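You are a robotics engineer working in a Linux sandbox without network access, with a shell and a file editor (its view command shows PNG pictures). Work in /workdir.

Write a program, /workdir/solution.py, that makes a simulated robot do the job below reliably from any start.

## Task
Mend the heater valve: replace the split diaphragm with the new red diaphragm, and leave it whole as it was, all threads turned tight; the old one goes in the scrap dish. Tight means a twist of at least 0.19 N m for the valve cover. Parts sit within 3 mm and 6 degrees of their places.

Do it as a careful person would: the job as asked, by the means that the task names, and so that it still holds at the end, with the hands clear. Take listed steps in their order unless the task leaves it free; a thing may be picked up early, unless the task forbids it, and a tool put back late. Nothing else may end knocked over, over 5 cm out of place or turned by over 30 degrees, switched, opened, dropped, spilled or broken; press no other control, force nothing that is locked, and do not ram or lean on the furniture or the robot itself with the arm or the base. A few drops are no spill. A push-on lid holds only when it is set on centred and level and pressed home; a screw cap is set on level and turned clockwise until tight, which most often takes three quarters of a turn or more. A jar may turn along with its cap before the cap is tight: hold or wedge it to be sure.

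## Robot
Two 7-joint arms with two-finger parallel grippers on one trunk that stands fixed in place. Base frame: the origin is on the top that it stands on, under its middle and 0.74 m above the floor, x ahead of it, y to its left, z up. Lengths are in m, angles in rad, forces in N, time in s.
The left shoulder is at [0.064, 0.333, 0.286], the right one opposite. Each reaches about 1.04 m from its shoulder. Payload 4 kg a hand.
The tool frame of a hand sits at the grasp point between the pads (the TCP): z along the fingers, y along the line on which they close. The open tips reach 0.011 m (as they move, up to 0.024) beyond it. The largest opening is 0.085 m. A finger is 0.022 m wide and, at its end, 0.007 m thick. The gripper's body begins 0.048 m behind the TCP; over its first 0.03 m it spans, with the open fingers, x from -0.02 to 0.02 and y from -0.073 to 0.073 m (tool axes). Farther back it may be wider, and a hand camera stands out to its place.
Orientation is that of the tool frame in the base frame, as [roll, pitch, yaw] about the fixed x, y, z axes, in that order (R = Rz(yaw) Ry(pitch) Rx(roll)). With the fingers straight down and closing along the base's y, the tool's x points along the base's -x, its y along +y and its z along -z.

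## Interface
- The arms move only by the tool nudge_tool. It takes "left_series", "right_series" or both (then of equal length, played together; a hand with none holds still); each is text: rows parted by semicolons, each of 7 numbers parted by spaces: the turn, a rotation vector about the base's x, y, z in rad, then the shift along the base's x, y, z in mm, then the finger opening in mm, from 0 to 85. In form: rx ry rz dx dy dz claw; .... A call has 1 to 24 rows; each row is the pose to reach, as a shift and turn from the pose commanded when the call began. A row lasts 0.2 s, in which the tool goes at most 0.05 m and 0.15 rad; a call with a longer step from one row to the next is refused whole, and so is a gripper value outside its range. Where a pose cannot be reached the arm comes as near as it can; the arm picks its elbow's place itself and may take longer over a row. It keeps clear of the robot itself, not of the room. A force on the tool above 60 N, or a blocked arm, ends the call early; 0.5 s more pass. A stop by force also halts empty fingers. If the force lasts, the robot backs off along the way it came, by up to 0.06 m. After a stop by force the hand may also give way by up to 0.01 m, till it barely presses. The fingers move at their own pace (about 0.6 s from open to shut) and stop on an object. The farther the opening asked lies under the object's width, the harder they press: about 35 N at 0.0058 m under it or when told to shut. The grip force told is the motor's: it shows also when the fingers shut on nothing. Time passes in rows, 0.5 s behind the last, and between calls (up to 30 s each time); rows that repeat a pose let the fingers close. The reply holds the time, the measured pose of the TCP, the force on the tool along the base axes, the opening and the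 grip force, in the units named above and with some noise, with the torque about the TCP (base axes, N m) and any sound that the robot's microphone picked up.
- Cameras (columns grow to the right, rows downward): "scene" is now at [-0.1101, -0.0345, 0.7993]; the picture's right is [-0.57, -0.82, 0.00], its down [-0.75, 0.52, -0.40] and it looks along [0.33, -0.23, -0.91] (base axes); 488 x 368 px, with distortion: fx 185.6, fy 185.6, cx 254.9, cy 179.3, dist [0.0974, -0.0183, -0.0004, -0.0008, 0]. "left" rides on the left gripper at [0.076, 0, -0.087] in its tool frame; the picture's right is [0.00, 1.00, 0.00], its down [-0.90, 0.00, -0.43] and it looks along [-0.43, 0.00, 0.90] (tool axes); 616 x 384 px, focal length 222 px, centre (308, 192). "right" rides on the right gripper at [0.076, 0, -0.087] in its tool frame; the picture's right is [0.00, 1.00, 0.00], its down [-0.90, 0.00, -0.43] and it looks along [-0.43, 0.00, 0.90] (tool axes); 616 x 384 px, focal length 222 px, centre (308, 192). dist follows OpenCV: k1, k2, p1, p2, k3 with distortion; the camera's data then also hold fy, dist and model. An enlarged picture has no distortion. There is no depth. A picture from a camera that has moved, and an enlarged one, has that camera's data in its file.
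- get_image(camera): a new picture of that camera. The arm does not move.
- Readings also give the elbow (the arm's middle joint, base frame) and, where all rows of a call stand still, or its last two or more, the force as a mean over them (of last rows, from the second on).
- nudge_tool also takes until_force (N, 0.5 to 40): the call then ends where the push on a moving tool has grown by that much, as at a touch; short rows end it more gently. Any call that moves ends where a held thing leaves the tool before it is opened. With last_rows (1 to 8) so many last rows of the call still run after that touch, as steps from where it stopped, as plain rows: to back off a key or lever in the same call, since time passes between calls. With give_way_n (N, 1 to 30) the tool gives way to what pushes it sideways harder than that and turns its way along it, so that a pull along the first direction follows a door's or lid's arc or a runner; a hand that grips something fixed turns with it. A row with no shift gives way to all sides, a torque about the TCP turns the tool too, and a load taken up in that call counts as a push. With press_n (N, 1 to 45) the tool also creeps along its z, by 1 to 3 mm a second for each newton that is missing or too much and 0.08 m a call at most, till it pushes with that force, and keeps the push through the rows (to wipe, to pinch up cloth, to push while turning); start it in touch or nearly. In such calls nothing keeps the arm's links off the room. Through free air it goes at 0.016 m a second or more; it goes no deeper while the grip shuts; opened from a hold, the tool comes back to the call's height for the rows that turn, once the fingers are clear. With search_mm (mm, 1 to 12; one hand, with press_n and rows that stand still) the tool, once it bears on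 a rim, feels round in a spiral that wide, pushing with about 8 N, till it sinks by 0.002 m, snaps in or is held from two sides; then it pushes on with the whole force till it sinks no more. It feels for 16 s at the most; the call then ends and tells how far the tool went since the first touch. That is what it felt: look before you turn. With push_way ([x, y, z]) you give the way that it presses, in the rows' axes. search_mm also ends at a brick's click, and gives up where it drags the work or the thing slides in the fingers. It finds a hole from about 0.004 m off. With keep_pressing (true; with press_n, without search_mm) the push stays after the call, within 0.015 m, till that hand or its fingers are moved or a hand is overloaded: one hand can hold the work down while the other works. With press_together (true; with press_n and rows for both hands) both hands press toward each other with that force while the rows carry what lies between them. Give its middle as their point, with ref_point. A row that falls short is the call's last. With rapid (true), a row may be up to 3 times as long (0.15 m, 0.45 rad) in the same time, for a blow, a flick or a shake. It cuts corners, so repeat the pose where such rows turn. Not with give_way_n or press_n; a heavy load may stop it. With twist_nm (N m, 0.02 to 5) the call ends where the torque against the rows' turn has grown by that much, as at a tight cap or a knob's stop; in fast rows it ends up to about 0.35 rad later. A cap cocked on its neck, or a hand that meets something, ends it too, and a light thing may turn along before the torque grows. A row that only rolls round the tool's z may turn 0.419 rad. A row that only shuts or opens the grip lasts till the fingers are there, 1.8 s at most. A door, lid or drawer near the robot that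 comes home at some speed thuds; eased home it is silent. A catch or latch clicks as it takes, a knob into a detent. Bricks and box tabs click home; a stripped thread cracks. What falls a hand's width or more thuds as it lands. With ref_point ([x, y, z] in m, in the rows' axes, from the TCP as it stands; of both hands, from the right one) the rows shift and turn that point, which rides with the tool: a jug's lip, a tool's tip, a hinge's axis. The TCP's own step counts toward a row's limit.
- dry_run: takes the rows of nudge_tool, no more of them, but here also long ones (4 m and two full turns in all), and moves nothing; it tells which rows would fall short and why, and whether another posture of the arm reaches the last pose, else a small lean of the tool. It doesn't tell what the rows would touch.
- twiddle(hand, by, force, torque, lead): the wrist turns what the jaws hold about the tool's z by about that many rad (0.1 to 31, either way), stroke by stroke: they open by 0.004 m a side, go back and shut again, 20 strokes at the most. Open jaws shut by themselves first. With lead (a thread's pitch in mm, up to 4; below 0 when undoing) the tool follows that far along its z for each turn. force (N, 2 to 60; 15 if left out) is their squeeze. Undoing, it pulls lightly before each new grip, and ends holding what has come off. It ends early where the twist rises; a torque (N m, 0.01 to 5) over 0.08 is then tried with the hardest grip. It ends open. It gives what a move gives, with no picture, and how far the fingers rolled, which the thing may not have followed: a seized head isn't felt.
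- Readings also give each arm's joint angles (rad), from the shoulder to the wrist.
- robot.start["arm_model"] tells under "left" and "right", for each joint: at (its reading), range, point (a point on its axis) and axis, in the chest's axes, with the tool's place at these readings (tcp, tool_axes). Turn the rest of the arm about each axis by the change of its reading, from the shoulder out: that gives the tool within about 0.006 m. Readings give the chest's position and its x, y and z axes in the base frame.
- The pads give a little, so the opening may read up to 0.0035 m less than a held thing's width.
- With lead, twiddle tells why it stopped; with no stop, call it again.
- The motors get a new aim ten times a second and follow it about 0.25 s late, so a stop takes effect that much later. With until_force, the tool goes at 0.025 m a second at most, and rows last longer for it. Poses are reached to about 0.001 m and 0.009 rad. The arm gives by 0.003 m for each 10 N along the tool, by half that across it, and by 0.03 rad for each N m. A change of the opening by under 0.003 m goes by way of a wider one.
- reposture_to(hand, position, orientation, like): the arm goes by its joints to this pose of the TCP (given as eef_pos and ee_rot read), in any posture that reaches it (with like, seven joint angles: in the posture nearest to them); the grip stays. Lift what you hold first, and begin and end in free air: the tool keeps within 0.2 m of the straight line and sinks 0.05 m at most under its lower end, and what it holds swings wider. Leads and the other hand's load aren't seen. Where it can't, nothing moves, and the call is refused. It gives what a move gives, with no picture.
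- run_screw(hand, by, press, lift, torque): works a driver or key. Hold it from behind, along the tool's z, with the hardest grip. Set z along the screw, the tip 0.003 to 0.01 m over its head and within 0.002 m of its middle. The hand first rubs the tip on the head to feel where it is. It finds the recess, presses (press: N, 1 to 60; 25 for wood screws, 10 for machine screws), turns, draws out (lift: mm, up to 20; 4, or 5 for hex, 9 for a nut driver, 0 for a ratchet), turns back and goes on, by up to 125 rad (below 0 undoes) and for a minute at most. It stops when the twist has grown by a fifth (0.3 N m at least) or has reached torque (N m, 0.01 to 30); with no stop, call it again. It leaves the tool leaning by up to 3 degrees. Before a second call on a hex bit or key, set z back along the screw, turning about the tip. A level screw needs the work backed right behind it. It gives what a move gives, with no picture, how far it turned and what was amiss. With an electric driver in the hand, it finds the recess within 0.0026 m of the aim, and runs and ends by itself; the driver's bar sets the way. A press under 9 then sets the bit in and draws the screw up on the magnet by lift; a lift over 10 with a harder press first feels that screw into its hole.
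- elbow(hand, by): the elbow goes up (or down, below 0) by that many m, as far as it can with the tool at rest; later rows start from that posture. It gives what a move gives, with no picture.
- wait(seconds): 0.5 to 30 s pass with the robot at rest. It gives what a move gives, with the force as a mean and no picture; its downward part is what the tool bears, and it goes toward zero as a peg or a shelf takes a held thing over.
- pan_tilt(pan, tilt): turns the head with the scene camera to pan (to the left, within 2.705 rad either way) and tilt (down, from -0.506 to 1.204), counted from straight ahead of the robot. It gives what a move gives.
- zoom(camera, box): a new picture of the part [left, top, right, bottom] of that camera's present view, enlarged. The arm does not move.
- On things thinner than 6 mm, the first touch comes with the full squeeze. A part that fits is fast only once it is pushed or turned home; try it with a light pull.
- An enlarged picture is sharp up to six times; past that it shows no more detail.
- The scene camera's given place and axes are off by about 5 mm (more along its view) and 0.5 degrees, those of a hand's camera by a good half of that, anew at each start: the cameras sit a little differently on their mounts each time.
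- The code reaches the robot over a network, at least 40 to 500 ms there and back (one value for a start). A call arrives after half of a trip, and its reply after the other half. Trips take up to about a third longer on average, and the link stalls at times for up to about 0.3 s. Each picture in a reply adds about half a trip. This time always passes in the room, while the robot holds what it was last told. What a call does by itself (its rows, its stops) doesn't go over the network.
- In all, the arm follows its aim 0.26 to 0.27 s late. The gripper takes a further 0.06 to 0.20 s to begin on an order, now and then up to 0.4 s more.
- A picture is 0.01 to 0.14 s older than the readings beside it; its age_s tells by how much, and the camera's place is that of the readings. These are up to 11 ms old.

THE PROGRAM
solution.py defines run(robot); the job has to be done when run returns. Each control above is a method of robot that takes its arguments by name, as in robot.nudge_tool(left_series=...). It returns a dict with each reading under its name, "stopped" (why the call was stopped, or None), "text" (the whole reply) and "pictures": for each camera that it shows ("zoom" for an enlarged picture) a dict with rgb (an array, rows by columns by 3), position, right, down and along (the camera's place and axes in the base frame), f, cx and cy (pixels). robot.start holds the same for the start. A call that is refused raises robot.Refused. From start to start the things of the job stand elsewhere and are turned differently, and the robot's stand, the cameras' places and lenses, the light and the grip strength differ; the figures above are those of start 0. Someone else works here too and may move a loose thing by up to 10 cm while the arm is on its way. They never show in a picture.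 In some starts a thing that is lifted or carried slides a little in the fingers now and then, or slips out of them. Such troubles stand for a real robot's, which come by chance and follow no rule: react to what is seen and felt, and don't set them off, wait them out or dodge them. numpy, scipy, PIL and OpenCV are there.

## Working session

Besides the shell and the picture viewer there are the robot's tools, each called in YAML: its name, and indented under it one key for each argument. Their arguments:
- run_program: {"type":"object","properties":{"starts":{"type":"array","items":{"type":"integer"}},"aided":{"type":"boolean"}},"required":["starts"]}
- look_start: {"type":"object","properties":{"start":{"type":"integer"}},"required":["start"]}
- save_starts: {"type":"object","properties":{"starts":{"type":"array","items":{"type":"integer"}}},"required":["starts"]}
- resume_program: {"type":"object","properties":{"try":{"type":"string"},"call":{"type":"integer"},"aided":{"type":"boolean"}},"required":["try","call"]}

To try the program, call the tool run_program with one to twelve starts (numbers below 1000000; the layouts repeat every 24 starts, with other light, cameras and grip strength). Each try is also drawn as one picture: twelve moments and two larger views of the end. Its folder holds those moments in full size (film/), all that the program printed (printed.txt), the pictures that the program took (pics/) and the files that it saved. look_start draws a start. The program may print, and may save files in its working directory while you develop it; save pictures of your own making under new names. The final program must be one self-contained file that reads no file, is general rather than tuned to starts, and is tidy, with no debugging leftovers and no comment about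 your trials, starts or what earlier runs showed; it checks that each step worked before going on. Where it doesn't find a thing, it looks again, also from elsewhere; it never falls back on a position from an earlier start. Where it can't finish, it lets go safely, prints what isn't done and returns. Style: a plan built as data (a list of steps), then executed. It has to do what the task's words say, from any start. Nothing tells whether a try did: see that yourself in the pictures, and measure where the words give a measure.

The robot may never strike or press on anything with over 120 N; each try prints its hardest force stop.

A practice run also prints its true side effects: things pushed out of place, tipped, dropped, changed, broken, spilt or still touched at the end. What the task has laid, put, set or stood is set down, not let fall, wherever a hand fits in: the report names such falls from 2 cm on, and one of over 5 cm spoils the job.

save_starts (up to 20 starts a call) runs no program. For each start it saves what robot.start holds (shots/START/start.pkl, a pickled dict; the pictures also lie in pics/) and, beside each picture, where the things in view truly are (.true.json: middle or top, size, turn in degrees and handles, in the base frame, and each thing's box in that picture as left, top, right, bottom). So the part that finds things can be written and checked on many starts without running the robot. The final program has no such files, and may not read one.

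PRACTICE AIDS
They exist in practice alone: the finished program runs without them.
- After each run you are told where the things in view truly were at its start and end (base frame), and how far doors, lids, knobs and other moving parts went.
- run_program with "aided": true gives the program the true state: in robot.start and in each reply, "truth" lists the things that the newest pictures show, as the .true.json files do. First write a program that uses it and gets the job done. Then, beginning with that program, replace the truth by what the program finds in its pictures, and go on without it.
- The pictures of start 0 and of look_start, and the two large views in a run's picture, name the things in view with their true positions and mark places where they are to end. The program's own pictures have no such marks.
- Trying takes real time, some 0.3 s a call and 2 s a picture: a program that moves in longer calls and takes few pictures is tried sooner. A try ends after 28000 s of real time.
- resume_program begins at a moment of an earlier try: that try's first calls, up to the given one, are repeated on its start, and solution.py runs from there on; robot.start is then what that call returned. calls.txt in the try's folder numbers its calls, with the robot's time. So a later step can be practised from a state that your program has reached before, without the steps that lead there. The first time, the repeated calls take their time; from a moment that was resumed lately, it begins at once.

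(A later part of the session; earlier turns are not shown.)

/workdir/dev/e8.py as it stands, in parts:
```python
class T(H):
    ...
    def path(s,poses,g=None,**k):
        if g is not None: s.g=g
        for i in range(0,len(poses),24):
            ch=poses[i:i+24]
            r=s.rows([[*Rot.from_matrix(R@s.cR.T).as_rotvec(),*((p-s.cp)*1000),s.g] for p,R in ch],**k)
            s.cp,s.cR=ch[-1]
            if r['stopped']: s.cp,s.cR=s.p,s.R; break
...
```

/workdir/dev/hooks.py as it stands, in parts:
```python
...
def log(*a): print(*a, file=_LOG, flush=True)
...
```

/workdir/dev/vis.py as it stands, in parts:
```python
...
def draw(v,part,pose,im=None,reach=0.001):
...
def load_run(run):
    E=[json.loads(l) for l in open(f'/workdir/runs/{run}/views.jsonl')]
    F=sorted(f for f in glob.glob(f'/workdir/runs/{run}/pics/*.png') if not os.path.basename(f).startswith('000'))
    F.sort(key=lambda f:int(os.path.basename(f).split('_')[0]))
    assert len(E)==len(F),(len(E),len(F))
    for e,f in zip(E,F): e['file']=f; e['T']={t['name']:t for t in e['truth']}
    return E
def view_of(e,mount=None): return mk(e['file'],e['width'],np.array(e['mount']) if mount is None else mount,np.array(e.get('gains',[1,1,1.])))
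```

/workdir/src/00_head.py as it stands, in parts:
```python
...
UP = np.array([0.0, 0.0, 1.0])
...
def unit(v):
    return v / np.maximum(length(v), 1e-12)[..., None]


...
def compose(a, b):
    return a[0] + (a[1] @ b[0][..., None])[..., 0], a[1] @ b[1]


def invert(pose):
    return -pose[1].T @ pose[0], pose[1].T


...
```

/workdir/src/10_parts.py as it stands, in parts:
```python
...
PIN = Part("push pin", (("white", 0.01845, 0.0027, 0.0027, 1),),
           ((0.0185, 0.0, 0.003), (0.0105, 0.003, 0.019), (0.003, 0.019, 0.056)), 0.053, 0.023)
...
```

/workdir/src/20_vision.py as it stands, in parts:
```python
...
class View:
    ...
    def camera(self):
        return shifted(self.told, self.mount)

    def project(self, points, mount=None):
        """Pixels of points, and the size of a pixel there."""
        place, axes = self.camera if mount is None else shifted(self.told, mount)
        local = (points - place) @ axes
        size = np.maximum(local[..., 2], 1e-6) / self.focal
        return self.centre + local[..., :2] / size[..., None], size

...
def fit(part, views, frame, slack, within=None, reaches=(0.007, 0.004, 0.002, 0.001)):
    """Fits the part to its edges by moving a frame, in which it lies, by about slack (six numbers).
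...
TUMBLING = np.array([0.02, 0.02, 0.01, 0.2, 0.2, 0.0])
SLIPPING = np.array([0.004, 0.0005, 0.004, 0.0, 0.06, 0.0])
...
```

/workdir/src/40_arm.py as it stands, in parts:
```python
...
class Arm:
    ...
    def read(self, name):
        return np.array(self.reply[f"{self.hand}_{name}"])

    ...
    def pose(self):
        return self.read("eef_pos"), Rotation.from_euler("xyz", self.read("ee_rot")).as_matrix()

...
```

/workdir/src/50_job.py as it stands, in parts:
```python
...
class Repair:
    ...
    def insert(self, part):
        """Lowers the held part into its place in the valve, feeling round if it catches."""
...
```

```bash
cd /workdir; cat src/20_vision.py
```

```text
# ---------------------------------------------------------------- seeing

CELL = 0.004
GRID = np.stack(np.meshgrid(np.arange(-0.25, 0.9, CELL), np.arange(-0.85, 0.85, CELL), [0.0],
                            indexing="ij"), -1)[:, :, 0]
ROUND = heading(np.linspace(0, TURN, 96, endpoint=False))
EDGE_NOISE = 0.0004
TABLE_HUE, STEEL_HUE = (-0.245, -0.155), (0.0, 0.0)


def above(value, limit, softness):
    return np.clip(0.5 + (value - limit) / (2 * softness), 0, 1)


def hues_of(rgb):
    """The hue of each pixel, as the logarithms of red and of blue over green, and its brightness."""
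    smooth = cv2.GaussianBlur(rgb, (0, 0), 0.8) + 4
    return np.log(smooth[..., 0] / smooth[..., 1]), np.log(smooth[..., 2] / smooth[..., 1]), smooth.max(-1)


def white_balance(views, hue):
    """The gains of red, green and blue that bring the surface of about this hue to just that hue."""
    red, blue, light = hues_of(np.vstack([view.rgb for view in views]))
    red, blue = red - hue[0], blue - hue[1]
    chosen = (np.abs(red + blue) < 0.18) & (np.abs(red - blue) < 0.5) & (light > 40) & (light < 235)
    return np.exp([-np.median(red[chosen]), 0, -np.median(blue[chosen])]) if chosen.sum() > 2000 else np.ones(3)


def shades_of(rgb):
    """How far each pixel belongs to each kind of surface, from 0 to 1."""
    red, blue, light = hues_of(rgb)
    lit, dark = above(light, 22, 6), np.clip(0.4 * np.percentile(light, 70), 18, 60)
    green = lit * above(-red - blue, 0.2, 0.06) * above(-red, 0.07, 0.04)
    warm = lit * above(red - blue, 0.65, 0.15) * above(red, 0.03, 0.06)
    teal = above(blue - red, 0.42, 0.1)
    grey = (1 - green) * (1 - warm)
    reddish = above(red, 0.62, 0.15)
    return {"green": green, "table": green * (1 - teal), "mat": green * teal, "warm": warm, "grey": grey,
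            "red": warm * reddish, "brass": warm * (1 - reddish), "light": np.log(light),
            "yellow": above(light, 14, 4) * above(-blue, 0.42, 0.14) * (1 - reddish),
            "white": (1 - warm) * above(red, -0.07, 0.035) * above(light, 60, 12),
            "black": (1 - green) * above(np.log(dark), np.log(light), 0.25)}


def sample(image, pixels):
    flat = pixels.reshape(-1, 2) - 0.5
    return ndimage.map_coordinates(image, flat.T[::-1], order=1, mode="nearest").reshape(pixels.shape[:-1])


def shifted(pose, motion):
    """The pose, shifted by the first three numbers and turned by the last three, in its own axes."""
    return compose(pose, (motion[:3], turn_by(motion[3:])))


class View:
    """A picture with its camera.  The gains take out the camera's colour cast, and the mount tells
    how it truly sits, as a small motion."""

    def __init__(self, picture, gains, mount, screens):
        self.rgb = (picture["rgb"] * gains).astype(np.float32)
        self.shades = shades_of(self.rgb)
        self.told = (np.array(picture["position"]),
                     np.array([picture["right"], picture["down"], picture["along"]]).T)
        self.focal, self.centre = picture["f"], np.array([picture["cx"], picture["cy"]])
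        self.mount, self.screens = mount, screens

    @property
    def camera(self):
        return shifted(self.told, self.mount)

    def project(self, points, mount=None):
        """Pixels of points, and the size of a pixel there."""
        place, axes = self.camera if mount is None else shifted(self.told, mount)
        local = (points - place) @ axes
        size = np.maximum(local[..., 2], 1e-6) / self.focal
        return self.centre + local[..., :2] / size[..., None], size

    def sees(self, points, screens=None):
        pixels = self.project(points)[0]
        inside = ((pixels > 3) & (pixels < np.array(self.rgb.shape[1::-1]) - 3)).all(-1)
        inside[inside] = ~hidden(self.camera[0], points[inside], {**self.screens, **(screens or {})})
        return inside

    def shade_at(self, shade, points):
        """The shade at the points, zero where they are not seen, and where they are seen."""
        seen = self.sees(points)
        values = np.zeros(seen.shape, np.float32)
        values[seen] = sample(self.shades[shade], self.project(points[seen])[0])
        return values, seen.astype(np.float32)

    def outline(self, part, pose, reach):
        """Looks for the part's edges within reach of where this pose puts them."""
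        eye = (self.camera[0] - pose[0]) @ pose[1]
        local, outward, shades = [], [], []
        for shade, radius, near, far, sign in part.edges:
            height = np.where(ROUND @ eye > radius, near, far)
            chosen = np.isfinite(height) & (np.arange(len(ROUND)) % (1 if radius > 0.01 else 4) == 0)
            local.append((radius * ROUND + height[:, None] * UP)[chosen])
            outward.append(sign * ROUND[chosen])
            shades += [shade] * chosen.sum()
        local, outward = np.vstack(local), np.vstack(outward)
        seen = self.sees(pose[0] + local @ pose[1].T, {part.name: (pose, boxes_of(part.posts[-1:]))})
        local, outward, shades = local[seen], outward[seen], np.array(shades)[seen]
        if not seen.any():
            return Outline(local, outward[:, :2], outward[:, :2], 0)

        pixels, size = self.project(pose[0] + local @ pose[1].T)
        along, out = (self.project(pose[0] + (local + 1e-5 * way) @ pose[1].T)[0] - pixels
                      for way in (np.cross(UP, outward), outward))
        normals = unit(along[:, ::-1] * [1, -1])
        normals *= np.sign(dot(normals, out))[:, None]
        span, band = int(reach / size.mean()) + 2, int(np.clip(0.0008 / size.mean(), 2, 5))
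        steps = np.arange(-span - 2 * band, span + 2 * band + 1.0)
        lines = pixels[:, None] + steps[:, None] * normals[:, None]
        values = sum(sample(self.shades[shade], lines) * (shades == shade)[:, None] for shade in set(shades))
        mean = ndimage.uniform_filter1d(values, 2 * band - 1)
        middle = np.arange(2 * band, len(steps) - 2 * band)
        fall = mean[:, middle - band] - mean[:, middle + band]
        best = middle[np.argmax(fall - 0.2 * np.abs(steps[middle]) / span, 1)]
        rows = np.arange(len(best))
        found = fall[rows, best - middle[0]] > 0.5

        # The edge lies where the colour is half way from the inner one to the outer one.
        close = lines[rows[:, None], best[:, None] + np.arange(-2 * band, 2 * band + 1)]
        colours = np.stack([sample(self.rgb[..., k], close) for k in range(3)], -1)
        inner, outer = colours[:, :band].mean(1), colours[:, -band:].mean(1)
        contrast = (inner - outer)[:, None]
        share = dot(colours[:, band:-band] - outer[:, None], contrast) / (dot(contrast, contrast) + 1)
        offsets = steps[best] - band - 0.5 + np.clip(share, 0, 1).sum(1)
        places = pixels + offsets[:, None] * normals
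        return Outline(local[found], places[found], normals[found], len(found))

    def misfit(self, outline, pose, mount=None):
        """How far, in m, the edges found lie from where this pose puts them."""
        pixels, size = self.project(pose[0] + outline.local @ pose[1].T, mount)
        return dot(pixels - outline.pixels, outline.normals) * size


# Edge points found: on the part, in the picture, their normals, and how many points were in sight.
Outline = namedtuple("Outline", "local pixels normals sought")


def solve(errors, first):
    """Finds the numbers, each expected near zero within one, that leave the least errors."""
    def residuals(numbers):
        scaled = errors(numbers) / EDGE_NOISE
        return np.concatenate([np.sign(scaled) * np.sqrt(np.log1p(scaled ** 2)), numbers])
    return least_squares(residuals, first, max_nfev=25).x


def agreement(part, view, pose):
    """The share of the part's edges that the picture shows where this pose puts it."""
    outline = view.outline(part, pose, 0.001)
    return (np.abs(view.misfit(outline, pose)) < 0.0007).sum() / max(outline.sought, 20)


def fit(part, views, frame, slack, within=None, reaches=(0.007, 0.004, 0.002, 0.001)):
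    """Fits the part to its edges by moving a frame, in which it lies, by about slack (six numbers).
    Gives its pose and how well the pictures agree with that."""
    def pose_at(numbers):
        moved = shifted(frame, numbers * slack)
        return moved if within is None else compose(moved, within)

    numbers = np.zeros(6)
    for reach in reaches:
        outlines = [view.outline(part, pose_at(numbers), reach) for view in views]
        numbers = solve(lambda x: np.concatenate([view.misfit(outline, pose_at(x))
                                                  for view, outline in zip(views, outlines)]), numbers)
    pose = pose_at(numbers)
    return pose, min(agreement(part, view, pose) for view in views)


def flats_of(view, top):
    """The yaw of the narrowest grip on the cover's eight-sided boss, which lies midway between the
    directions of the edges that are seen round its top."""
    ticks = np.arange(-0.02, 0.02, 0.00025)
    offsets = np.stack(np.meshgrid(ticks, ticks, [0.0], indexing="ij"), -1)[:, :, 0]
    light = sample(view.shades["light"], view.project(top + offsets)[0])
    across, along = (ndimage.gaussian_filter(light, 1.5, order) for order in ((1, 0), (0, 1)))
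    slope = across + 1j * along
    outward = np.cos(np.angle(slope) - np.arctan2(offsets[..., 1], offsets[..., 0])) ** 2 > 0.8
    chosen = outward & (np.abs(length(offsets) - 0.016) < 0.0022) & view.sees(top + offsets)
    return float(np.angle(-(np.abs(slope) * np.exp(8j * np.angle(slope)))[chosen].sum()) / 8)


def calibrate(views, valve):
    """Finds how the camera sits on the hand, from views of the whole valve standing still."""
    slack = np.array([0.003] * 3 + [0.006] * 3 + [0.02] * 2)
    poses = [fit(WHOLE, [view], fit(SHUT, [view], valve, FREE)[0], FREE, reaches=(0.002, 0.001))[0] for view in views]
    outlines = [view.outline(WHOLE, pose, 0.001) for view, pose in zip(views, poses)]

    def pose_at(numbers):
        return valve[0] + np.append(numbers[6:] * slack[6:], 0), valve[1]

    def errors(numbers):
        return np.concatenate([view.misfit(outline, pose_at(numbers), numbers[:6] * slack[:6])
                               for view, outline in zip(views, outlines)])

    rough = least_squares(lambda x: np.append(errors(x) / EDGE_NOISE, x), np.zeros(8), loss="soft_l1").x
    numbers = solve(errors, rough)
    return numbers[:6] * slack[:6], pose_at(numbers), float(np.median(np.abs(errors(numbers))))


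SLIDING = np.array([0.02, 0.02, 0.0, 0.0, 0.0, 0.0])
FREE = np.array([0.02, 0.02, 0.01, 0.0, 0.0, 0.0])
TUMBLING = np.array([0.02, 0.02, 0.01, 0.2, 0.2, 0.0])
SLIPPING = np.array([0.004, 0.0005, 0.004, 0.0, 0.06, 0.0])


def matches(views, shade, height, patterns):
    """For each place on the table, how well the shade at this height fits the best of the patterns,
    in the mean of the views that show it.  A pattern is a list of (mask, weight)."""
    maps = [view.shade_at(shade, GRID + height * UP) for view in views]
    best = 0
    for pattern in patterns:
        total = count = 0
        for values, seen in maps:
            score, shown = 0, True
            for mask, weight in pattern:
                kernel = (mask / mask.sum()).astype(np.float32)
                amount, share = (cv2.filter2D(layer, -1, kernel, borderType=cv2.BORDER_CONSTANT)
                                 for layer in (values, seen))
                score = score + weight * amount / np.maximum(share, 0.01)
                shown = shown & (share > 0.5)
            total, count = total + shown * score, count + shown
        best = np.maximum(best, total / np.maximum(count, 1))
    return best


PATCH = np.stack(np.meshgrid(*[np.arange(-24, 25) * CELL] * 2, indexing="ij"), -1)


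def peaks(score, least):
    """The places where the score peaks above this value, as (score, place)."""
    tops = (score == ndimage.maximum_filter(score, 11)) & (score > least)
    return list(zip(score[tops], GRID[tops]))


def spot_part(views, part, feet, least):
    """Likely places of the part's foot, at any of these heights, as (score, place)."""
    distance, (shade, radius, _, top, _) = length(PATCH), part.edges[0]
    around = (distance > radius + 0.005) & (distance < radius + 0.015)
    pattern = [(distance < radius - 0.002, 1.0), (around, -1.0)]
    if RIM in part.edges:
        pattern = [(np.abs(distance - 0.031) < 0.003, 1.2), (distance < 0.017, -0.8), (around, -0.5)]
    return [(score, place + foot * UP) for foot in feet
            for score, place in peaks(matches(views, shade, foot + top - 0.002, [pattern]), least)]


def spot_dish(views):
    """Likely places of the dish: a grey square, at the height of its rim, with the table all round."""
    sides = [np.abs(PATCH @ turn_by(yaw * UP)[:2, :2]).max(-1) - DISH_SIDE / 2
             for yaw in np.arange(0, TURN / 4, TURN / 32)]
    patterns = [[(side < -0.001, 1.0), ((side > 0) & (side < 0.012), -1.0)] for side in sides]
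    return peaks(matches(views, "grey", height_of(DISH), patterns), 0.55)


def climb(scores, guesses, moves, steps, kept):
    """Improves the best guesses by moves of these sizes in turn; gives the very best, and its score."""
    for step in steps:
        guesses = np.unique(guesses.round(6), axis=0)
        guesses = (guesses[np.argsort(-scores(guesses))[:kept], None] + step * moves).reshape(-1, moves.shape[1])
    final = scores(guesses)
    return guesses[np.argmax(final)], final.max()


def overlap(shade, view, place, cell):
    """Gives a function that tells how well solids cover the shade that the view shows round the place,
    from 0 to 1.  A solid is given by the corner points of each of its posts."""
    ticks = np.arange(-0.06, 0.06, cell)
    right, down, _ = view.camera[1].T
    values, seen = view.shade_at(shade, place + ticks[:, None, None] * down + ticks[:, None] * right)
    pixel, size = view.project(place)

    def scores(solids):
        corners = np.clip(((view.project(solids)[0] - pixel) * size - ticks[0]) / cell, -500, 500)
        drawn = np.zeros((len(solids), *seen.shape), np.uint8)
        for canvas, posts in zip(drawn, (16 * corners).astype(np.int32)):
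            for post in posts:
                cv2.fillConvexPoly(canvas, cv2.convexHull(post), 1, shift=4)
        both, covered = (drawn.reshape(len(solids), -1) @ layer.ravel() for layer in (values, seen))
        return both / (covered + values.sum() - both + 1)

    return scores


def fit_solid(part, views, place):
    """Finds, by its silhouettes, a part that may lie any way up near the place.  It is likelier to rest
    on a surface that is seen round it, and upright.  Gives its pose and a score up to 1."""
    middle = height_of(part) / 3 * UP
    rings = np.array([np.vstack([radius * ROUND[::6] + z * UP for z in ends]) for radius, *ends in part.posts]) - middle
    moves = np.vstack([np.zeros(6), np.eye(6), -np.eye(6)]) * [1, 1, 1, 40, 40, 40]
    mat = np.mean([view.shade_at("mat", place * [1, 1, 0] + 0.04 * ROUND)[0] for view in views])
    floors = [height for height, near in zip(SURFACES.values(), (mat < 0.6, mat > 0.15)) if near]

    def improve(starts, cell, steps):
        """Climbs from each start, which is a place for the middle and an axis; gives the best first."""
        tests = [overlap(part.edges[0][0], view, starts[0][:3], cell) for view in views]

        def scores(guesses):
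            solids = guesses[:, None, None, :3] + np.einsum("nij,pkj->npki", tipped_to(guesses[:, 3:]), rings)
            afloat = np.abs(solids[..., 2].min((1, 2))[:, None] - floors).min(1)
            return (np.mean([test(solids) for test in tests], 0)
                    - 10 * np.clip(afloat - 0.001, 0, 0.01) + 0.015 * (unit(guesses[:, 3:])[:, 2] > 0.97))

        return sorted((climb(scores, start[None], moves, steps, 1) for start in starts), key=lambda end: -end[1])

    axes = [UP, -UP] + [np.sin(tilt) * heading(yaw) + np.cos(tilt) * UP
                        for tilt in (0.9, 1.8, 2.6) for yaw in np.arange(0, TURN - 0.3, 0.75 / np.sin(tilt))]
    rough = improve([np.append(place + middle, axis) for axis in axes], 0.002, np.repeat([0.006, 0.003], 5))
    best, score = improve([guess for guess, _ in rough[:10]], 0.001, np.repeat([0.0015, 0.0007], 7))[0]
    axes = tipped_to(best[3:])
    return (best[:3] - axes @ middle, axes), score


def find_leaflet(views):
    """Finds the leaflet by its drawings, its paper and the table before it; None if none is seen."""
    def on_face(places):
        return np.insert(places, 1, 0, axis=-1) @ FACE.T

    drawn = on_face((LEAFLET_DRAWINGS[:, None, :2] + LEAFLET_DRAWINGS[:, None, 2:] * ROUND[::16, :2]).reshape(-1, 2))
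    edge = np.linspace(-0.2, 0.2, 11)[:, None] * [1, 0, 0]
    samples = [("warm", drawn), ("grey", on_face(LEAFLET_BLANKS)), ("green", edge - [0, 0.012, 0]),
               ("grey", edge + on_face(np.array([0, 0.012])))]

    def scores(places):
        axes = turn_by(places[:, 2:] * UP)
        total = 1
        for shade, local in samples:
            points = places[:, None] * [1, 1, 0] + np.einsum("nij,kj->nki", axes, local)
            hits = sights = 0
            for view in views:
                before = dot(view.camera[0] - points[:, 0], axes @ FACE[:, 1]) < 0
                values, seen = view.shade_at(shade, points)
                hits, sights = hits + before * values.sum(1), sights + before * seen.sum(1)
            total = total * hits / (sights + 0.15 * len(local))
        return total

    guesses = [np.zeros((1, 3))]
    yaws = np.linspace(0, TURN, 60, endpoint=False)
    for view in views:
        _, _, stats, centres = cv2.connectedComponentsWithStats((view.shades["warm"] > 0.5).astype(np.uint8))
        place, axes = view.camera
        for index in 1 + np.argsort(-stats[1:, cv2.CC_STAT_AREA])[:6]:
            ray = axes @ np.append((centres[index] - view.centre) / view.focal, 1)
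            for drawing in on_face(LEAFLET_DRAWINGS[:, :2]):
                point = place + ray * (drawing[2] - place[2]) / min(ray[2], -0.05)
                guesses.append((point - turn_by(yaws[:, None] * UP) @ drawing) * [1, 1, 0] + yaws[:, None] * UP)
    moves = np.stack(np.meshgrid(*[[-1, 0, 1]] * 3), -1).reshape(-1, 3) * [1, 1, 5]
    best, score = climb(scores, np.vstack(guesses), moves, (0.012, 0.008, 0.004, 0.002), 40)
    return (best * [1, 1, 0], turn_by(best[2] * UP)) if score > 0.35 else None
```

```bash
cd /workdir; for p in "push pin" "red diaphragm" "valve cover"; do echo "== $p"; grep -H "fit $p hand" runs/0{2[5-9],3[0-9],4[0-9]}_*/log.txt | grep " T" | awk '{for(i=1;i<=NF;i++){if($i~/^q[0-9]/)q=substr($i,2); if($i~/^tilt/)t=substr($i,5); if($i~/^T[0-9]/)T=substr($i,2)}; if(q>0.7) print T, t}' | sort -n -k1,1 -k2,2 | awk '{a[$1]=a[$1]" "$2} END{for(k in a) print "T"k":"a[k]}' | sort -V | cut -c1-1500; done
```

```text
== push pin
T0: 0.1 0.4 0.5 0.6 0.7 0.8 1.0 1.0 1.0 1.1 1.1 1.1 1.1 1.2 1.2 1.2 1.2 1.3 1.3 1.3 1.4 1.4 1.5 1.6 1.6 1.6 1.6 1.6 1.7 1.7 1.8 1.9 1.9 1.9 2.0 2.0 2.0 2.0 2.1 2.1 2.1 2.2 2.2 2.2 2.2 2.3 2.5 2.5 2.5 2.6 2.6 2.7 2.7 2.8 2.8 2.8 2.9 2.9 3.0 3.0 3.1 3.1 3.2 3.2 3.2 3.3 3.3 3.3 3.3 3.4 3.4 3.4 3.4 3.5 3.5 3.5 3.5 3.5 3.6 3.6 4.2
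T1: 0.3 0.4 0.8 0.9 0.9 1.1 1.1 1.1 1.2 1.2 1.2 1.3 1.3 1.4 1.5 1.5 1.6 1.7 1.7 1.9 1.9 1.9 2.0 2.2 2.4 2.5 2.5 2.8 2.8 3.0 3.2 3.6 3.6
T2: 0.3 1.0 1.1 1.4 1.4 1.9 1.9 1.9 1.9 2.0 2.1 2.1 2.2 2.2 2.6
T3: 1.0
T5: 1.1
== red diaphragm
T0: 0.1 0.1 0.4 0.4 0.4 0.4 0.5 0.5 0.5 0.6 0.6 0.6 0.7 0.7 0.7 0.8 0.8 0.9 1.0 1.3
T1: 0.0 0.0 0.1 0.1 0.1 0.1 0.1 0.2 0.2 0.2 0.2 0.2 0.3 0.3 0.3 0.3 0.3 0.4 0.4 0.4 0.4 0.4 0.4 0.4 0.4 0.5 0.5 0.6 0.6 0.6 0.6 0.7 0.7 0.7 0.7 0.8 0.8 0.9 0.9 1.0 1.3
T2: 0.4 0.6 0.7 1.1
T3: 0.1
== valve cover
T0: 0.0 0.0 0.0 0.0 0.1 0.1 0.1 0.1 0.1 0.1 0.1 0.1 0.1 0.1 0.1 0.2 0.2 0.2 0.2 0.2 0.2 0.2 0.2 0.2 0.2 0.2 0.2 0.2 0.2 0.2 0.2 0.2 0.2 0.2 0.2 0.2 0.2 0.2 0.2 0.2 0.2 0.3 0.3 0.3 0.3 0.3 0.3 0.3 0.3 0.3 0.3 0.3 0.3 0.3 0.3 0.3 0.3 0.3 0.3 0.4 0.4 0.4 0.4 0.4 0.4 0.4 0.4 0.4 0.4 0.4 0.4 0.5 0.5 0.5 0.5 0.5 0.5 0.5 0.5 0.5 0.5 0.5 0.5 0.5 0.6 0.6 0.6 0.6 0.6 0.6 0.6 0.7 0.7 0.7 0.7 0.7 0.8 0.8 1.0 1.3 1.4 1.7 1.7 1.7 1.7 2.1 2.1 2.2
T1: 0.1 0.1 0.2 0.2 0.2 0.2 0.2 0.3 0.3 0.3 0.4 0.4 0.4 0.4 0.4 0.4 0.4 0.4 0.4 0.4 0.5 0.7 0.7 0.7 0.8 0.9 0.9 1.0 1.0 1.3 1.4 1.5
T2: 1.3
T4: 3.6
```

```bash
cd /workdir; cat dev/vis.py; ls runs/041_start91/pics | tail -n +61 | head -40 | tr '\n' ' '; grep -H "fit push pin hand" runs/0{2[5-9],3[0-9],4[0-9]}_*/log.txt | grep -E " T[2-9]" | cut -c1-200
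```

```text
import sys; sys.path.insert(0,'/workdir/dev')
from data import *
exec(''.join(open(f'/workdir/src/{n}.py').read() for n in('00_head','10_parts','20_vision')))
CAM=(np.array([0.076,0,-0.087]),np.array([[0,1,0],[-0.9024,0,-0.4308],[-0.4308,0,0.9024]]).T)
def mk(p,opening=0.085,mount=None,gains=np.ones(3)):
    if isinstance(p,str): p=pic(p)
    cam=(np.array(p['position']),np.array([p['right'],p['down'],p['along']]).T)
    tool=compose(cam,invert(CAM)); v=View(p,gains,np.zeros(6) if mount is None else mount,{'fingers':(tool,finger_boxes(opening))}); v.tool=tool
    return v
def draw(v,part,pose,im=None,reach=0.001):
    im=v.rgb.clip(0,255).astype(np.uint8).copy() if im is None else im
    o=v.outline(part,pose,reach)
    for _,r,n,f,s in part.edges:
        for z in(n,f):
            if np.isfinite(z):
                for p in v.project(pose[0]+(r*ROUND+z*UP)[::2]@pose[1].T)[0]: cv2.circle(im,tuple(np.clip(p,-1e4,1e4).astype(int)),0,(0,0,255),-1)
    e=v.misfit(o,pose)
    for p,x in zip(o.pixels,e): cv2.circle(im,tuple(p.astype(int)),1,(0,255,0) if abs(x)<0.0004 else (255,0,255),-1)
    return im
def masked(v,im=None):
    im=v.rgb.clip(0,255).astype(np.uint8).copy() if im is None else im
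    H,W=im.shape[:2]; u,w=np.meshgrid(np.arange(W)+.5,np.arange(H)+.5); p,R=v.camera
    rays=np.stack([(u-v.centre[0])/v.focal,(w-v.centre[1])/v.focal,0*u+1],-1)@R.T
    m=hidden(p,p+rays,v.screens); c,_=cv2.findContours(m.astype(np.uint8),cv2.RETR_LIST,cv2.CHAIN_APPROX_NONE); cv2.drawContours(im,c,-1,(255,255,0),1); return im
I3=np.eye(3)
def load_run(run):
    E=[json.loads(l) for l in open(f'/workdir/runs/{run}/views.jsonl')]
    F=sorted(f for f in glob.glob(f'/workdir/runs/{run}/pics/*.png') if not os.path.basename(f).startswith('000'))
    F.sort(key=lambda f:int(os.path.basename(f).split('_')[0]))
    assert len(E)==len(F),(len(E),len(F))
    for e,f in zip(E,F): e['file']=f; e['T']={t['name']:t for t in e['truth']}
    return E
def view_of(e,mount=None): return mk(e['file'],e['width'],np.array(e['mount']) if mount is None else mount,np.array(e.get('gains',[1,1,1.])))
153_zoom.json 153_zoom.png 155_zoom.json 155_zoom.png 158_zoom.json 158_zoom.png 166_zoom.json 166_zoom.png 168_zoom.json 168_zoom.png 176_zoom.json 176_zoom.png 179_zoom.json 179_zoom.png 181_zoom.json 181_zoom.png 184_zoom.json 184_zoom.png 188_right.json 188_right.png 191_right.json 191_right.png 193_right.json 193_right.png 195_zoom.json 195_zoom.png 198_zoom.json 198_zoom.png 200_zoom.json 200_zoom.png 201_right.json 201_right.png 203_zoom.json 203_zoom.png 205_zoom.json 205_zoom.png 208_zoom.json 208_zoom.png 215_zoom.json 215_zoom.png runs/026_start66/log.txt:    fit push pin hand q0.90 at[174.1, 229.1, 103.9] tilt1.4 err[2.1, 0.1, -0.1] T2 inhand[13.7, 0.5, 46.2] a18.4
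runs/026_start69/log.txt:    fit push pin hand q0.99 at[282.0, -366.8, 107.1] tilt1.1 err[4.0, 0.2, 0.1] T5 inhand[4.9, 0.3, 46.7] a7.8
runs/026_start70/log.txt:    fit push pin hand q1.00 at[232.8, 260.7, 106.7] tilt2.2 err[1.8, 0.7, -0.3] T2 inhand[6.0, -0.4, 46.8] a7.4
runs/027_start66/log.txt:    fit push pin hand q0.94 at[171.7, 228.5, 103.8] tilt2.2 err[1.7, -0.5, -0.2] T2 inhand[12.5, 0.6, 46.0] a18.1
runs/027_start70/log.txt:    fit push pin hand q1.00 at[234.3, 259.2, 105.8] tilt2.0 err[1.3, 0.2, -0.2] T2 inhand[7.9, -0.6, 46.5] a7.8
runs/030_start66/log.txt:    fit push pin hand q0.84 at[178.2, 231.4, 103.2] tilt1.9 err[1.2, -0.6, 0.2] T2 inhand[14.3, 0.3, 47.0] a18.1
runs/032_start72/log.txt:    fit push pin hand q1.00 at[230.4, -306.9, 103.9] tilt2.6 err[0.4, -1.9, -1.1] T2 inhand[12.2, 1.7, 46.6] a17.6
runs/032_start79/log.txt:    fit push pin hand q1.00 at[339.7, -283.3, 107.3] tilt0.3 err[-0.3, 2.7, 0.3] T2 inhand[0.8, 0.0, 46.0] a0.1
runs/032_start80/log.txt:    fit push pin hand q1.00 at[280.1, 283.1, 106.5] tilt1.1 err[1.1, 1.1, -0.5] T2 inhand[6.4, 0.6, 46.4] a8.3
runs/032_start83/log.txt:    fit push pin hand q0.84 at[232.1, 302.1, 100.8] tilt2.1 err[0.1, 1.1, -0.2] T2 inhand[16.0, -0.1, 48.0] a18.2
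runs/033_start87/log.txt:    fit push pin hand q0.95 at[352.4, -228.7, 109.4] tilt1.0 err[0.4, 0.3, -0.6] T2 inhand[0.5, -0.1, 44.7] a-1.3
runs/033_start94/log.txt:    fit push pin hand q1.00 at[235.1, 255.5, 105.8] tilt1.4 err[2.1, -0.5, -1.2] T2 inhand[9.7, -0.3, 47.4] a8.1
runs/034_start107/log.txt:    fit push pin hand q0.95 at[228.9, 302.7, 104.1] tilt1.9 err[0.9, -0.3, -0.9] T2 inhand[13.1, 0.7, 46.7] a18.4
runs/034_start114/log.txt:    fit push pin hand q1.00 at[183.3, 234.5, 103.7] tilt1.9 err[1.3, 0.5, -0.3] T2 inhand[12.9, -0.6, 45.7] a18.1
runs/036_start0/log.txt:    fit push pin hand q1.00 at[233.0, -294.4, 105.8] tilt2.1 err[1.0, 1.6, -0.2] T2 inhand[7.7, -0.7, 45.7] a7.6
runs/041_start331/log.txt:    fit push pin hand q0.99 at[247.4, -367.2, 104.8] tilt1.0 err[2.4, -2.2, 0.8] T3 inhand[8.6, 0.1, 46.7] a8.7
runs/041_start78/log.txt:    fit push pin hand q0.99 at[268.7, 285.8, 102.4] tilt1.9 err[1.7, 0.8, 0.4] T2 inhand[6.7, 0.2, 49.9] a7.8
```

```bash
cd /workdir; cat > /tmp/p1.py <<'E'
import sys; sys.path.insert(0,'/workdir/dev')
from vis import *
from PIL import Image
ims=[]
for run in ['041_start91','041_start331','041_start78']:
    E=load_run(run)
    es=[e for e in E if e['held']=='push pin' and 'zoom' in e['file']]
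    # pictures of the held pin
    for e in es:
        v=view_of(e); pose=compose([np.array(x) for x in e['tool']],[np.array(x) for x in e['in_hand']])
        px=v.project(pose[0]+np.array([[0,0,0],[0,0,0.056]])@pose[1].T)[0]
        if (px>20).all() and (px<np.array(v.rgb.shape[1::-1])-20).all() and abs(px.mean(0)[0]-v.rgb.shape[1]/2)<40:
            ims.append(draw(v,PIN,pose)); print(run,e['n'],e['file'])
ims=ims[:6]
while len(ims)<6: ims.append(ims[0]*0)
Image.fromarray(np.vstack([np.hstack(ims[i:i+2]) for i in (0,2,4)])).save('/tmp/p1.png')
E
python3 /tmp/p1.py
```

```text
041_start91 98 /workdir/runs/041_start91/pics/123_zoom.png
041_start91 184 /workdir/runs/041_start91/pics/217_zoom.png
041_start331 103 /workdir/runs/041_start331/pics/129_zoom.png
041_start331 171 /workdir/runs/041_start331/pics/204_zoom.png
041_start78 101 /workdir/runs/041_start78/pics/127_zoom.png
041_start78 199 /workdir/runs/041_start78/pics/234_zoom.png
```

View /tmp/p1.png

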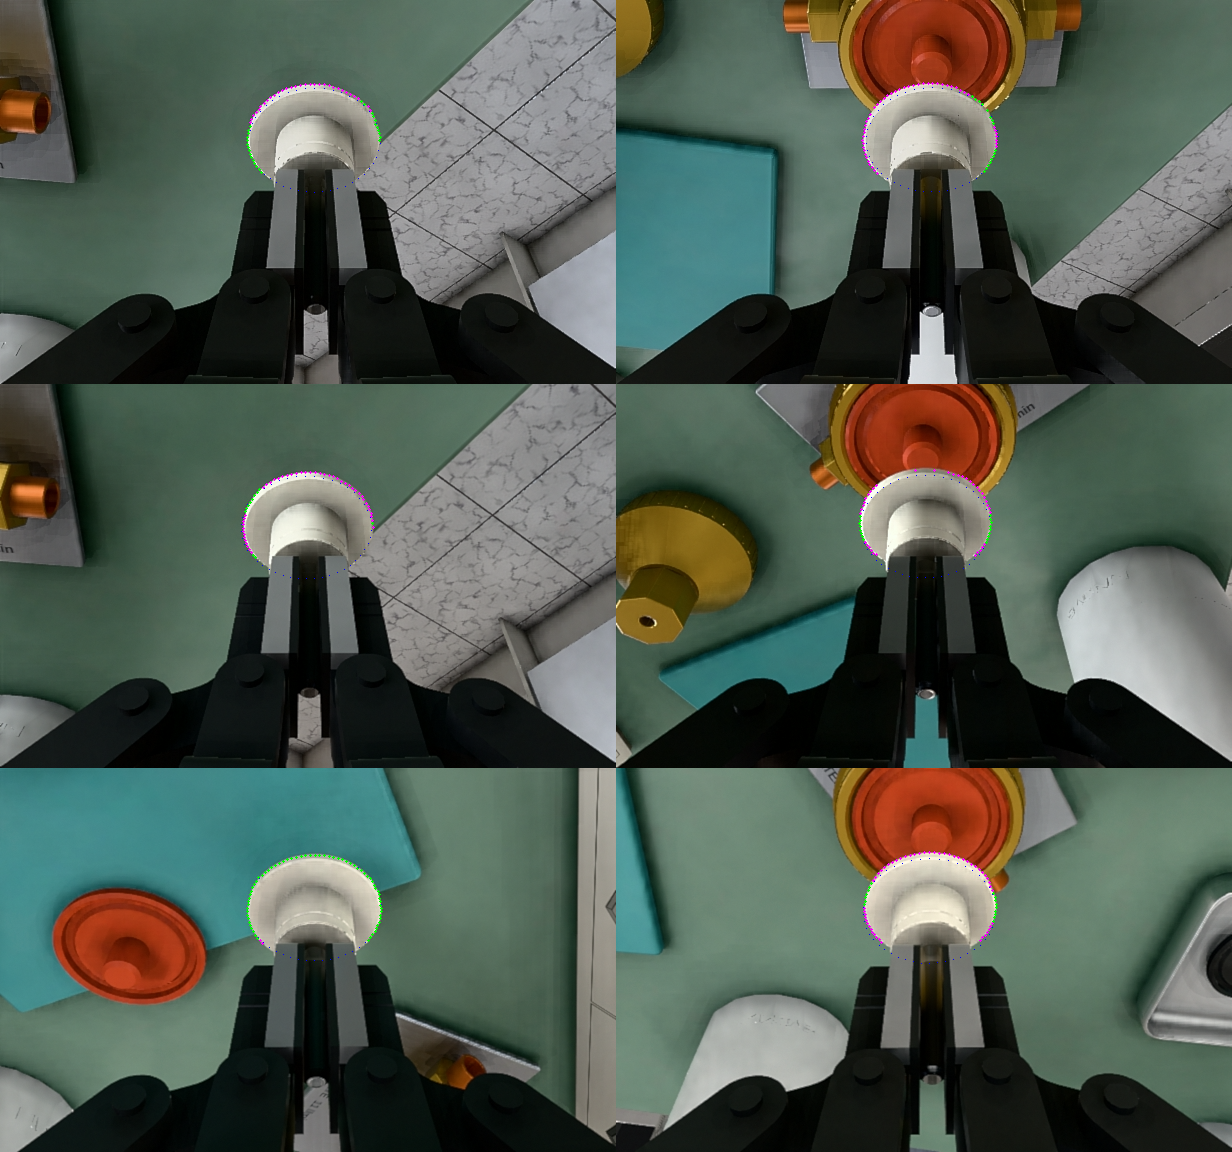

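```bash
cd /workdir; cat > /tmp/p2.py <<'E'
import sys,re; sys.path.insert(0,'/workdir/dev')
from vis import *
import pickle
from multiprocessing import Pool
runs=sorted(os.path.basename(os.path.dirname(f)) for f in glob.glob('/workdir/runs/0[34]*/views.jsonl'))
def collect(run):
    try: E=load_run(run)
    except AssertionError: return []
    L=open(f'/workdir/runs/{run}/log.txt').read().split('\n')
    out=[]
    for i,l in enumerate(L):
        m=re.match(r'\s+fit push pin (hand)? q([\d.]+) at(\[.*?\]) tilt([\d.]+) err(\[.*?\]) T(\d+)',l)
        if m and float(m[2])>0.6 and 'zoom' in L[i-1]:
            n=int(L[i-1].split()[0]); e=[e for e in E if e['n']==n][0]
            out.append(dict(run=run,e=e,hand=bool(m[1]),at=np.array(eval(m[3]))/1000,err=np.array(eval(m[5]))/1000,T=int(m[6])))
    return out
if __name__=='__main__':
    with Pool(8) as p: S=sum(p.map(collect,runs),[])
    print(len(S),sum(s['hand'] for s in S)); pickle.dump(S,open('/tmp/pins.pkl','wb'))
E
python3 /tmp/p2.py; nproc
cat > /tmp/p3.py <<'E'
import sys; sys.path.insert(0,'/workdir/dev')
from vis import *
import pickle
from multiprocessing import Pool
S=[s for s in pickle.load(open('/tmp/pins.pkl','rb')) if s['T']==0]
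S=[s for s in S if s['hand']]+[s for s in S if not s['hand']][::3]
MODELS=[(0.01845,0.0027,0.0027),(0.01845,0.0015,0.003),(0.01845,0.0003,0.003),(0.0182,0.0003,0.003),(0.018,0.0,0.003)]
def one(s):
    e=s['e']; v=view_of(e); tool=[np.array(x) for x in e['tool']]
    true=(s['at']-s['err'],np.eye(3)); res=[]
    for r,n,f in MODELS:
        P=PIN._replace(edges=(('white',r,n,f,1),))
        if s['hand']:
            st=(s['at'],np.eye(3))
            pose,q=fit(P,[v],tool,SLIPPING,compose(invert(tool),st))
        else: pose,q=fit(P,[v],true,TUMBLING)
        tow=unit((v.camera[0]-pose[0])*[1,1,0])
        res.append([np.degrees(pose[1][:,2]@tow),np.degrees(pose[1][:,2]@np.cross(UP,tow)),1000*(pose[0]-true[0])@tow,1000*(pose[0]-true[0])@np.cross(UP,tow),1000*(pose[0]-true[0])[2],q])
    return res
if __name__=='__main__':
    with Pool(8) as p: R=np.array(p.map(one,S))
    H=np.array([s['hand'] for s in S]); Z=np.array([s['at'][2] for s in S])
    np.set_printoptions(precision=2,suppress=True)
    for name,m in(('hand',H),('table',~H&(Z<0.02)),('valve',~H&(Z>0.02))):
        print(name,m.sum())
        for k,M in enumerate(MODELS): print(M,'mean',R[m,k].mean(0),'sd',R[m,k].std(0))
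E
time python3 /tmp/p3.py
```

```text
304 97
2
hand 63
(0.01845, 0.0027, 0.0027) mean [ 2.11  0.    0.64  0.13 -0.19  0.97] sd [1.03 0.04 0.72 0.73 0.63 0.05]
(0.01845, 0.0015, 0.003) mean [ 0.36  0.    0.25  0.13 -0.39  0.97] sd [0.74 0.02 0.74 0.73 0.66 0.05]
(0.01845, 0.0003, 0.003) mean [-0.96 -0.   -0.14  0.13 -0.34  0.97] sd [0.75 0.03 0.78 0.73 0.71 0.05]
(0.0182, 0.0003, 0.003) mean [-1.16 -0.    1.    0.13  1.25  0.97] sd [0.73 0.03 0.75 0.73 0.77 0.05]
(0.018, 0.0, 0.003) mean [-1.66 -0.01  1.8   0.13  2.52  0.97] sd [0.76 0.04 0.76 0.73 0.87 0.05]
table 51
(0.01845, 0.0027, 0.0027) mean [ 1.19  0.09  0.05 -0.08 -0.45  0.93] sd [1.37 0.73 0.7  0.69 0.64 0.07]
(0.01845, 0.0015, 0.003) mean [-1.07  0.08 -0.26 -0.08 -0.82  0.92] sd [1.26 0.86 0.75 0.68 0.69 0.08]
(0.01845, 0.0003, 0.003) mean [-2.9   0.02 -0.6  -0.07 -0.94  0.92] sd [1.36 0.82 0.86 0.68 0.81 0.08]
(0.0182, 0.0003, 0.003) mean [-2.96  0.01  0.57 -0.07  1.26  0.92] sd [1.32 0.87 0.8  0.68 0.83 0.08]
(0.018, 0.0, 0.003) mean [-3.48  0.09  1.39 -0.08  2.96  0.92] sd [1.28 0.9  0.78 0.68 1.05 0.08]
valve 18
(0.01845, 0.0027, 0.0027) mean [ 1.58 -0.07  0.17  0.43 -0.45  0.97] sd [1.25 0.57 0.71 0.59 0.37 0.04]
(0.01845, 0.0015, 0.003) mean [-0.59 -0.06 -0.07  0.43 -0.85  0.96] sd [1.13 0.61 0.74 0.59 0.37 0.05]
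(0.01845, 0.0003, 0.003) mean [-2.42 -0.06 -0.36  0.43 -1.04  0.96] sd [1.04 0.64 0.78 0.59 0.38 0.05]
(0.0182, 0.0003, 0.003) mean [-2.47 -0.03  0.79  0.43  1.48  0.96] sd [1.03 0.64 0.68 0.59 0.47 0.05]
(0.018, 0.0, 0.003) mean [-2.99 -0.04  1.63  0.43  3.42  0.96] sd [1.03 0.65 0.64 0.59 0.61 0.05]
real	0m31.778s
user	0m58.405s
sys	0m2.450s
```

```bash
cd /workdir; for f in runs/0{2[5-9],3[0-9],4[0-9]}_*/log.txt; do awk -v f=$f '/^==/{s=$0} /    lower/{l=$4} /search_mm/{match($0,/foot\[[^]]*\]/); print f, s, "touch", l*1000, substr($0,RSTART,RLENGTH); getline; if($0~/^!!/)print "      ",$0}' $f; done; ls -d runs/0{2[5-9],3[0-9],4[0-9]}_*/log.txt | wc -l;  grep -c "" /dev/null; for f in runs/0{2[5-9],3[0-9],4[0-9]}_*/log.txt; do awk '/^==/{s=$0} /    lower/{if(s~/fit the|set the cover/)print s"|"$4*1000}' $f; done | awk -F'|' '{a[$1]=a[$1]" "sprintf("%.1f",$2)} END{for(k in a)print k, a[k]}' | python3 -c "
import sys,collections
for l in sys.stdin:
    w=l.split(); n=[float(x) for x in w if x[0].isdigit()]; print(' '.join(x for x in w if not x[0].isdigit()), sorted(collections.Counter(round(x*2)/2 for x in n).items()))"
```

```text
runs/026_start60/log.txt == fit the red diaphragm touch 50.8273 foot[326.7, 201.9, 50.9]
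runs/026_start61/log.txt == fit the red diaphragm touch 54.1623 foot[353.0, 179.5, 50.4]
runs/026_start61/log.txt == fit the push pin touch 65.5878 foot[356.3, 179.8, 53.1]
runs/026_start64/log.txt == fit the push pin touch 53.9191 foot[355.0, -252.1, 53.2]
runs/026_start64/log.txt == set the cover on touch 54.8712 foot[353.1, -251.2, 49.8]
runs/026_start65/log.txt == fit the red diaphragm touch 54.4481 foot[312.6, 181.9, 50.5]
runs/026_start65/log.txt == fit the push pin touch 54.3795 foot[310.7, 183.8, 54.1]
runs/026_start66/log.txt == fit the push pin touch 64.6006 foot[175.7, 231.2, 52.6]
runs/026_start68/log.txt == fit the push pin touch 64.8098 foot[316.5, 243.5, 52.8]
runs/026_start69/log.txt == fit the push pin touch 65.0135 foot[281.1, -367.4, 55.0]
       !! Trouble('the push pin does not go in') ['fit_in', 'insert']
runs/026_start69/log.txt == fit the push pin touch 54.4031 foot[282.4, -366.5, 52.9]
runs/026_start71/log.txt == fit the push pin touch 65.3789 foot[319.1, 225.7, 53.2]
runs/027_start63/log.txt == fit the push pin touch 57.3656 foot[356.4, -224.4, 57.0]
       !! Trouble('the push pin does not go in') ['fit_in', 'insert']
runs/027_start66/log.txt == fit the red diaphragm touch 52.7584 foot[171.7, 229.6, 49.2]
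runs/027_start69/log.txt == fit the red diaphragm touch 53.0346 foot[280.5, -368.8, 48.5]
runs/027_start69/log.txt == fit the push pin touch 54.5496 foot[282.5, -369.1, 53.6]
runs/030_start66/log.txt == fit the push pin touch 64.7668 foot[178.0, 229.1, 52.4]
runs/030_start69/log.txt == fit the push pin touch 66.1315 foot[283.4, -368.7, 53.3]
runs/030_start70/log.txt == fit the push pin touch 54.5238 foot[234.4, 264.2, 54.1]
runs/032_start74/log.txt == fit the push pin touch 64.3931 foot[264.9, -209.1, 52.6]
runs/032_start75/log.txt == fit the push pin touch 65.6123 foot[460.8, -14.4, 52.9]
runs/032_start76/log.txt == fit the red diaphragm touch 53.2514 foot[184.5, 258.7, 49.4]
runs/032_start78/log.txt == fit the push pin touch 54.222 foot[269.5, 287.1, 53.5]
runs/032_start79/log.txt == fit the red diaphragm touch 54.0926 foot[338.0, -284.1, 50.3]
runs/032_start79/log.txt == fit the push pin touch 65.3705 foot[339.2, -283.2, 53.3]
runs/032_start81/log.txt == fit the red diaphragm touch 53.9865 foot[327.4, -253.5, 49.9]
runs/032_start81/log.txt == fit the push pin touch 54.0315 foot[327.4, -252.8, 53.4]
runs/032_start82/log.txt == set the cover on touch 51.5448 foot[287.1, 266.7, 50.3]
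runs/032_start83/log.txt == fit the push pin touch 53.9329 foot[231.2, 301.7, 53.9]
runs/033_start85/log.txt == fit the push pin touch 66.0498 foot[353.7, 177.3, 53.7]
runs/033_start87/log.txt == fit the push pin touch 64.166 foot[351.4, -230.1, 52.2]
runs/033_start88/log.txt == fit the push pin touch 64.8409 foot[352.9, -248.7, 52.0]
runs/033_start89/log.txt == fit the push pin touch 54.5872 foot[312.7, 183.9, 54.0]
runs/033_start90/log.txt == fit the push pin touch 64.9841 foot[176.5, 232.8, 53.2]
runs/033_start91/log.txt == fit the push pin touch 53.8834 foot[250.0, -364.2, 53.2]
runs/033_start91/log.txt == set the cover on touch 50.8393 foot[247.8, -363.0, 50.6]
runs/034_start100/log.txt == fit the push pin touch 53.9009 foot[184.5, 259.0, 53.3]
runs/034_start113/log.txt == fit the push pin touch 66.293 foot[314.1, 180.4, 53.9]
runs/034_start114/log.txt == fit the push pin touch 54.0619 foot[185.3, 234.3, 53.0]
runs/034_start90/log.txt == fit the red diaphragm touch 52.6856 foot[177.5, 234.7, 49.5]
runs/034_start90/log.txt == fit the push pin touch 53.941 foot[179.1, 233.7, 52.5]
runs/035_start107/log.txt == fit the red diaphragm touch 51.0402 foot[229.1, 302.7, 49.7]
runs/035_start200/log.txt == fit the red diaphragm touch 52.538 foot[277.2, 280.5, 52.8]
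       !! Trouble('the red diaphragm does not go in') ['fit_in', 'insert']
runs/035_start202/log.txt == fit the push pin touch 64.6546 foot[286.3, 267.4, 52.6]
runs/035_start204/log.txt == fit the red diaphragm touch 54.3987 foot[324.4, 207.3, 50.9]
runs/035_start204/log.txt == fit the push pin touch 65.7012 foot[325.3, 206.3, 53.2]
runs/035_start205/log.txt == fit the push pin touch 53.8818 foot[354.6, 180.2, 54.2]
runs/035_start206/log.txt == fit the red diaphragm touch 52.3135 foot[344.6, -283.1, 48.6]
runs/035_start206/log.txt == fit the push pin touch 54.2881 foot[344.5, -279.3, 52.9]
runs/035_start207/log.txt == fit the red diaphragm touch 53.5543 foot[351.6, -231.8, 49.6]
runs/035_start208/log.txt == fit the red diaphragm touch 53.4688 foot[351.1, -249.2, 49.5]
runs/035_start210/log.txt == fit the push pin touch 64.8685 foot[174.9, 232.7, 53.7]
runs/036_start0/log.txt == fit the red diaphragm touch 54.0417 foot[232.4, -295.9, 50.7]
runs/036_start0/log.txt == fit the push pin touch 54.084 foot[233.9, -296.4, 53.3]
runs/036_start0/log.txt == set the cover on touch 50.9674 foot[233.6, -296.7, 51.0]
runs/036_start18/log.txt == fit the push pin touch 54.2501 foot[176.5, 235.6, 52.8]
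runs/036_start2/log.txt == fit the red diaphragm touch 54.3323 foot[264.1, -202.4, 50.5]
runs/036_start2/log.txt == fit the push pin touch 54.1029 foot[263.3, -201.5, 53.4]
runs/036_start9/log.txt == fit the push pin touch 53.9225 foot[328.9, -256.1, 53.6]
runs/040_start331/log.txt == fit the red diaphragm touch 53.9081 foot[247.0, -365.7, 49.9]
runs/040_start331/log.txt == fit the push pin touch 54.3668 foot[247.5, -366.8, 53.6]
runs/041_start320/log.txt == fit the red diaphragm touch 54.8747 foot[278.6, 280.9, 50.1]
runs/041_start320/log.txt == fit the push pin touch 65.1277 foot[278.3, 283.1, 52.7]
runs/041_start331/log.txt == fit the red diaphragm touch 54.0394 foot[246.9, -364.0, 50.3]
runs/041_start331/log.txt == fit the push pin touch 54.6299 foot[248.0, -365.4, 53.7]
runs/041_start332/log.txt == fit the push pin touch 65.6695 foot[313.8, 247.1, 53.0]
runs/041_start335/log.txt == fit the red diaphragm touch 53.8268 foot[318.8, 226.1, 50.0]
runs/041_start78/log.txt == fit the push pin touch 54.3413 foot[270.6, 287.0, 52.7]
runs/041_start91/log.txt == fit the push pin touch 56.421 foot[249.7, -363.4, 55.1]
       !! Trouble('the push pin does not go in') ['fit_in', 'insert']
98
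0
== fit the push pin [(2.5, 1), (52.5, 4), (53.0, 7), (53.5, 24), (54.0, 19), (54.5, 13), (56.5, 2), (57.5, 2), (64.0, 5), (64.5, 8), (65.0, 19), (65.5, 16), (66.0, 13), (66.5, 4)]
== fit the red diaphragm [(48.5, 1), (49.0, 2), (49.5, 15), (50.0, 26), (50.5, 13), (51.0, 4), (51.5, 1), (52.5, 5), (53.0, 4), (53.5, 9), (54.0, 17), (54.5, 12), (55.0, 3), (56.5, 1)]
== set the cover on [(49.5, 13), (50.0, 39), (50.5, 20), (51.0, 4), (51.5, 1), (52.0, 2), (52.5, 1), (54.5, 1), (55.0, 6), (55.5, 1)]
```

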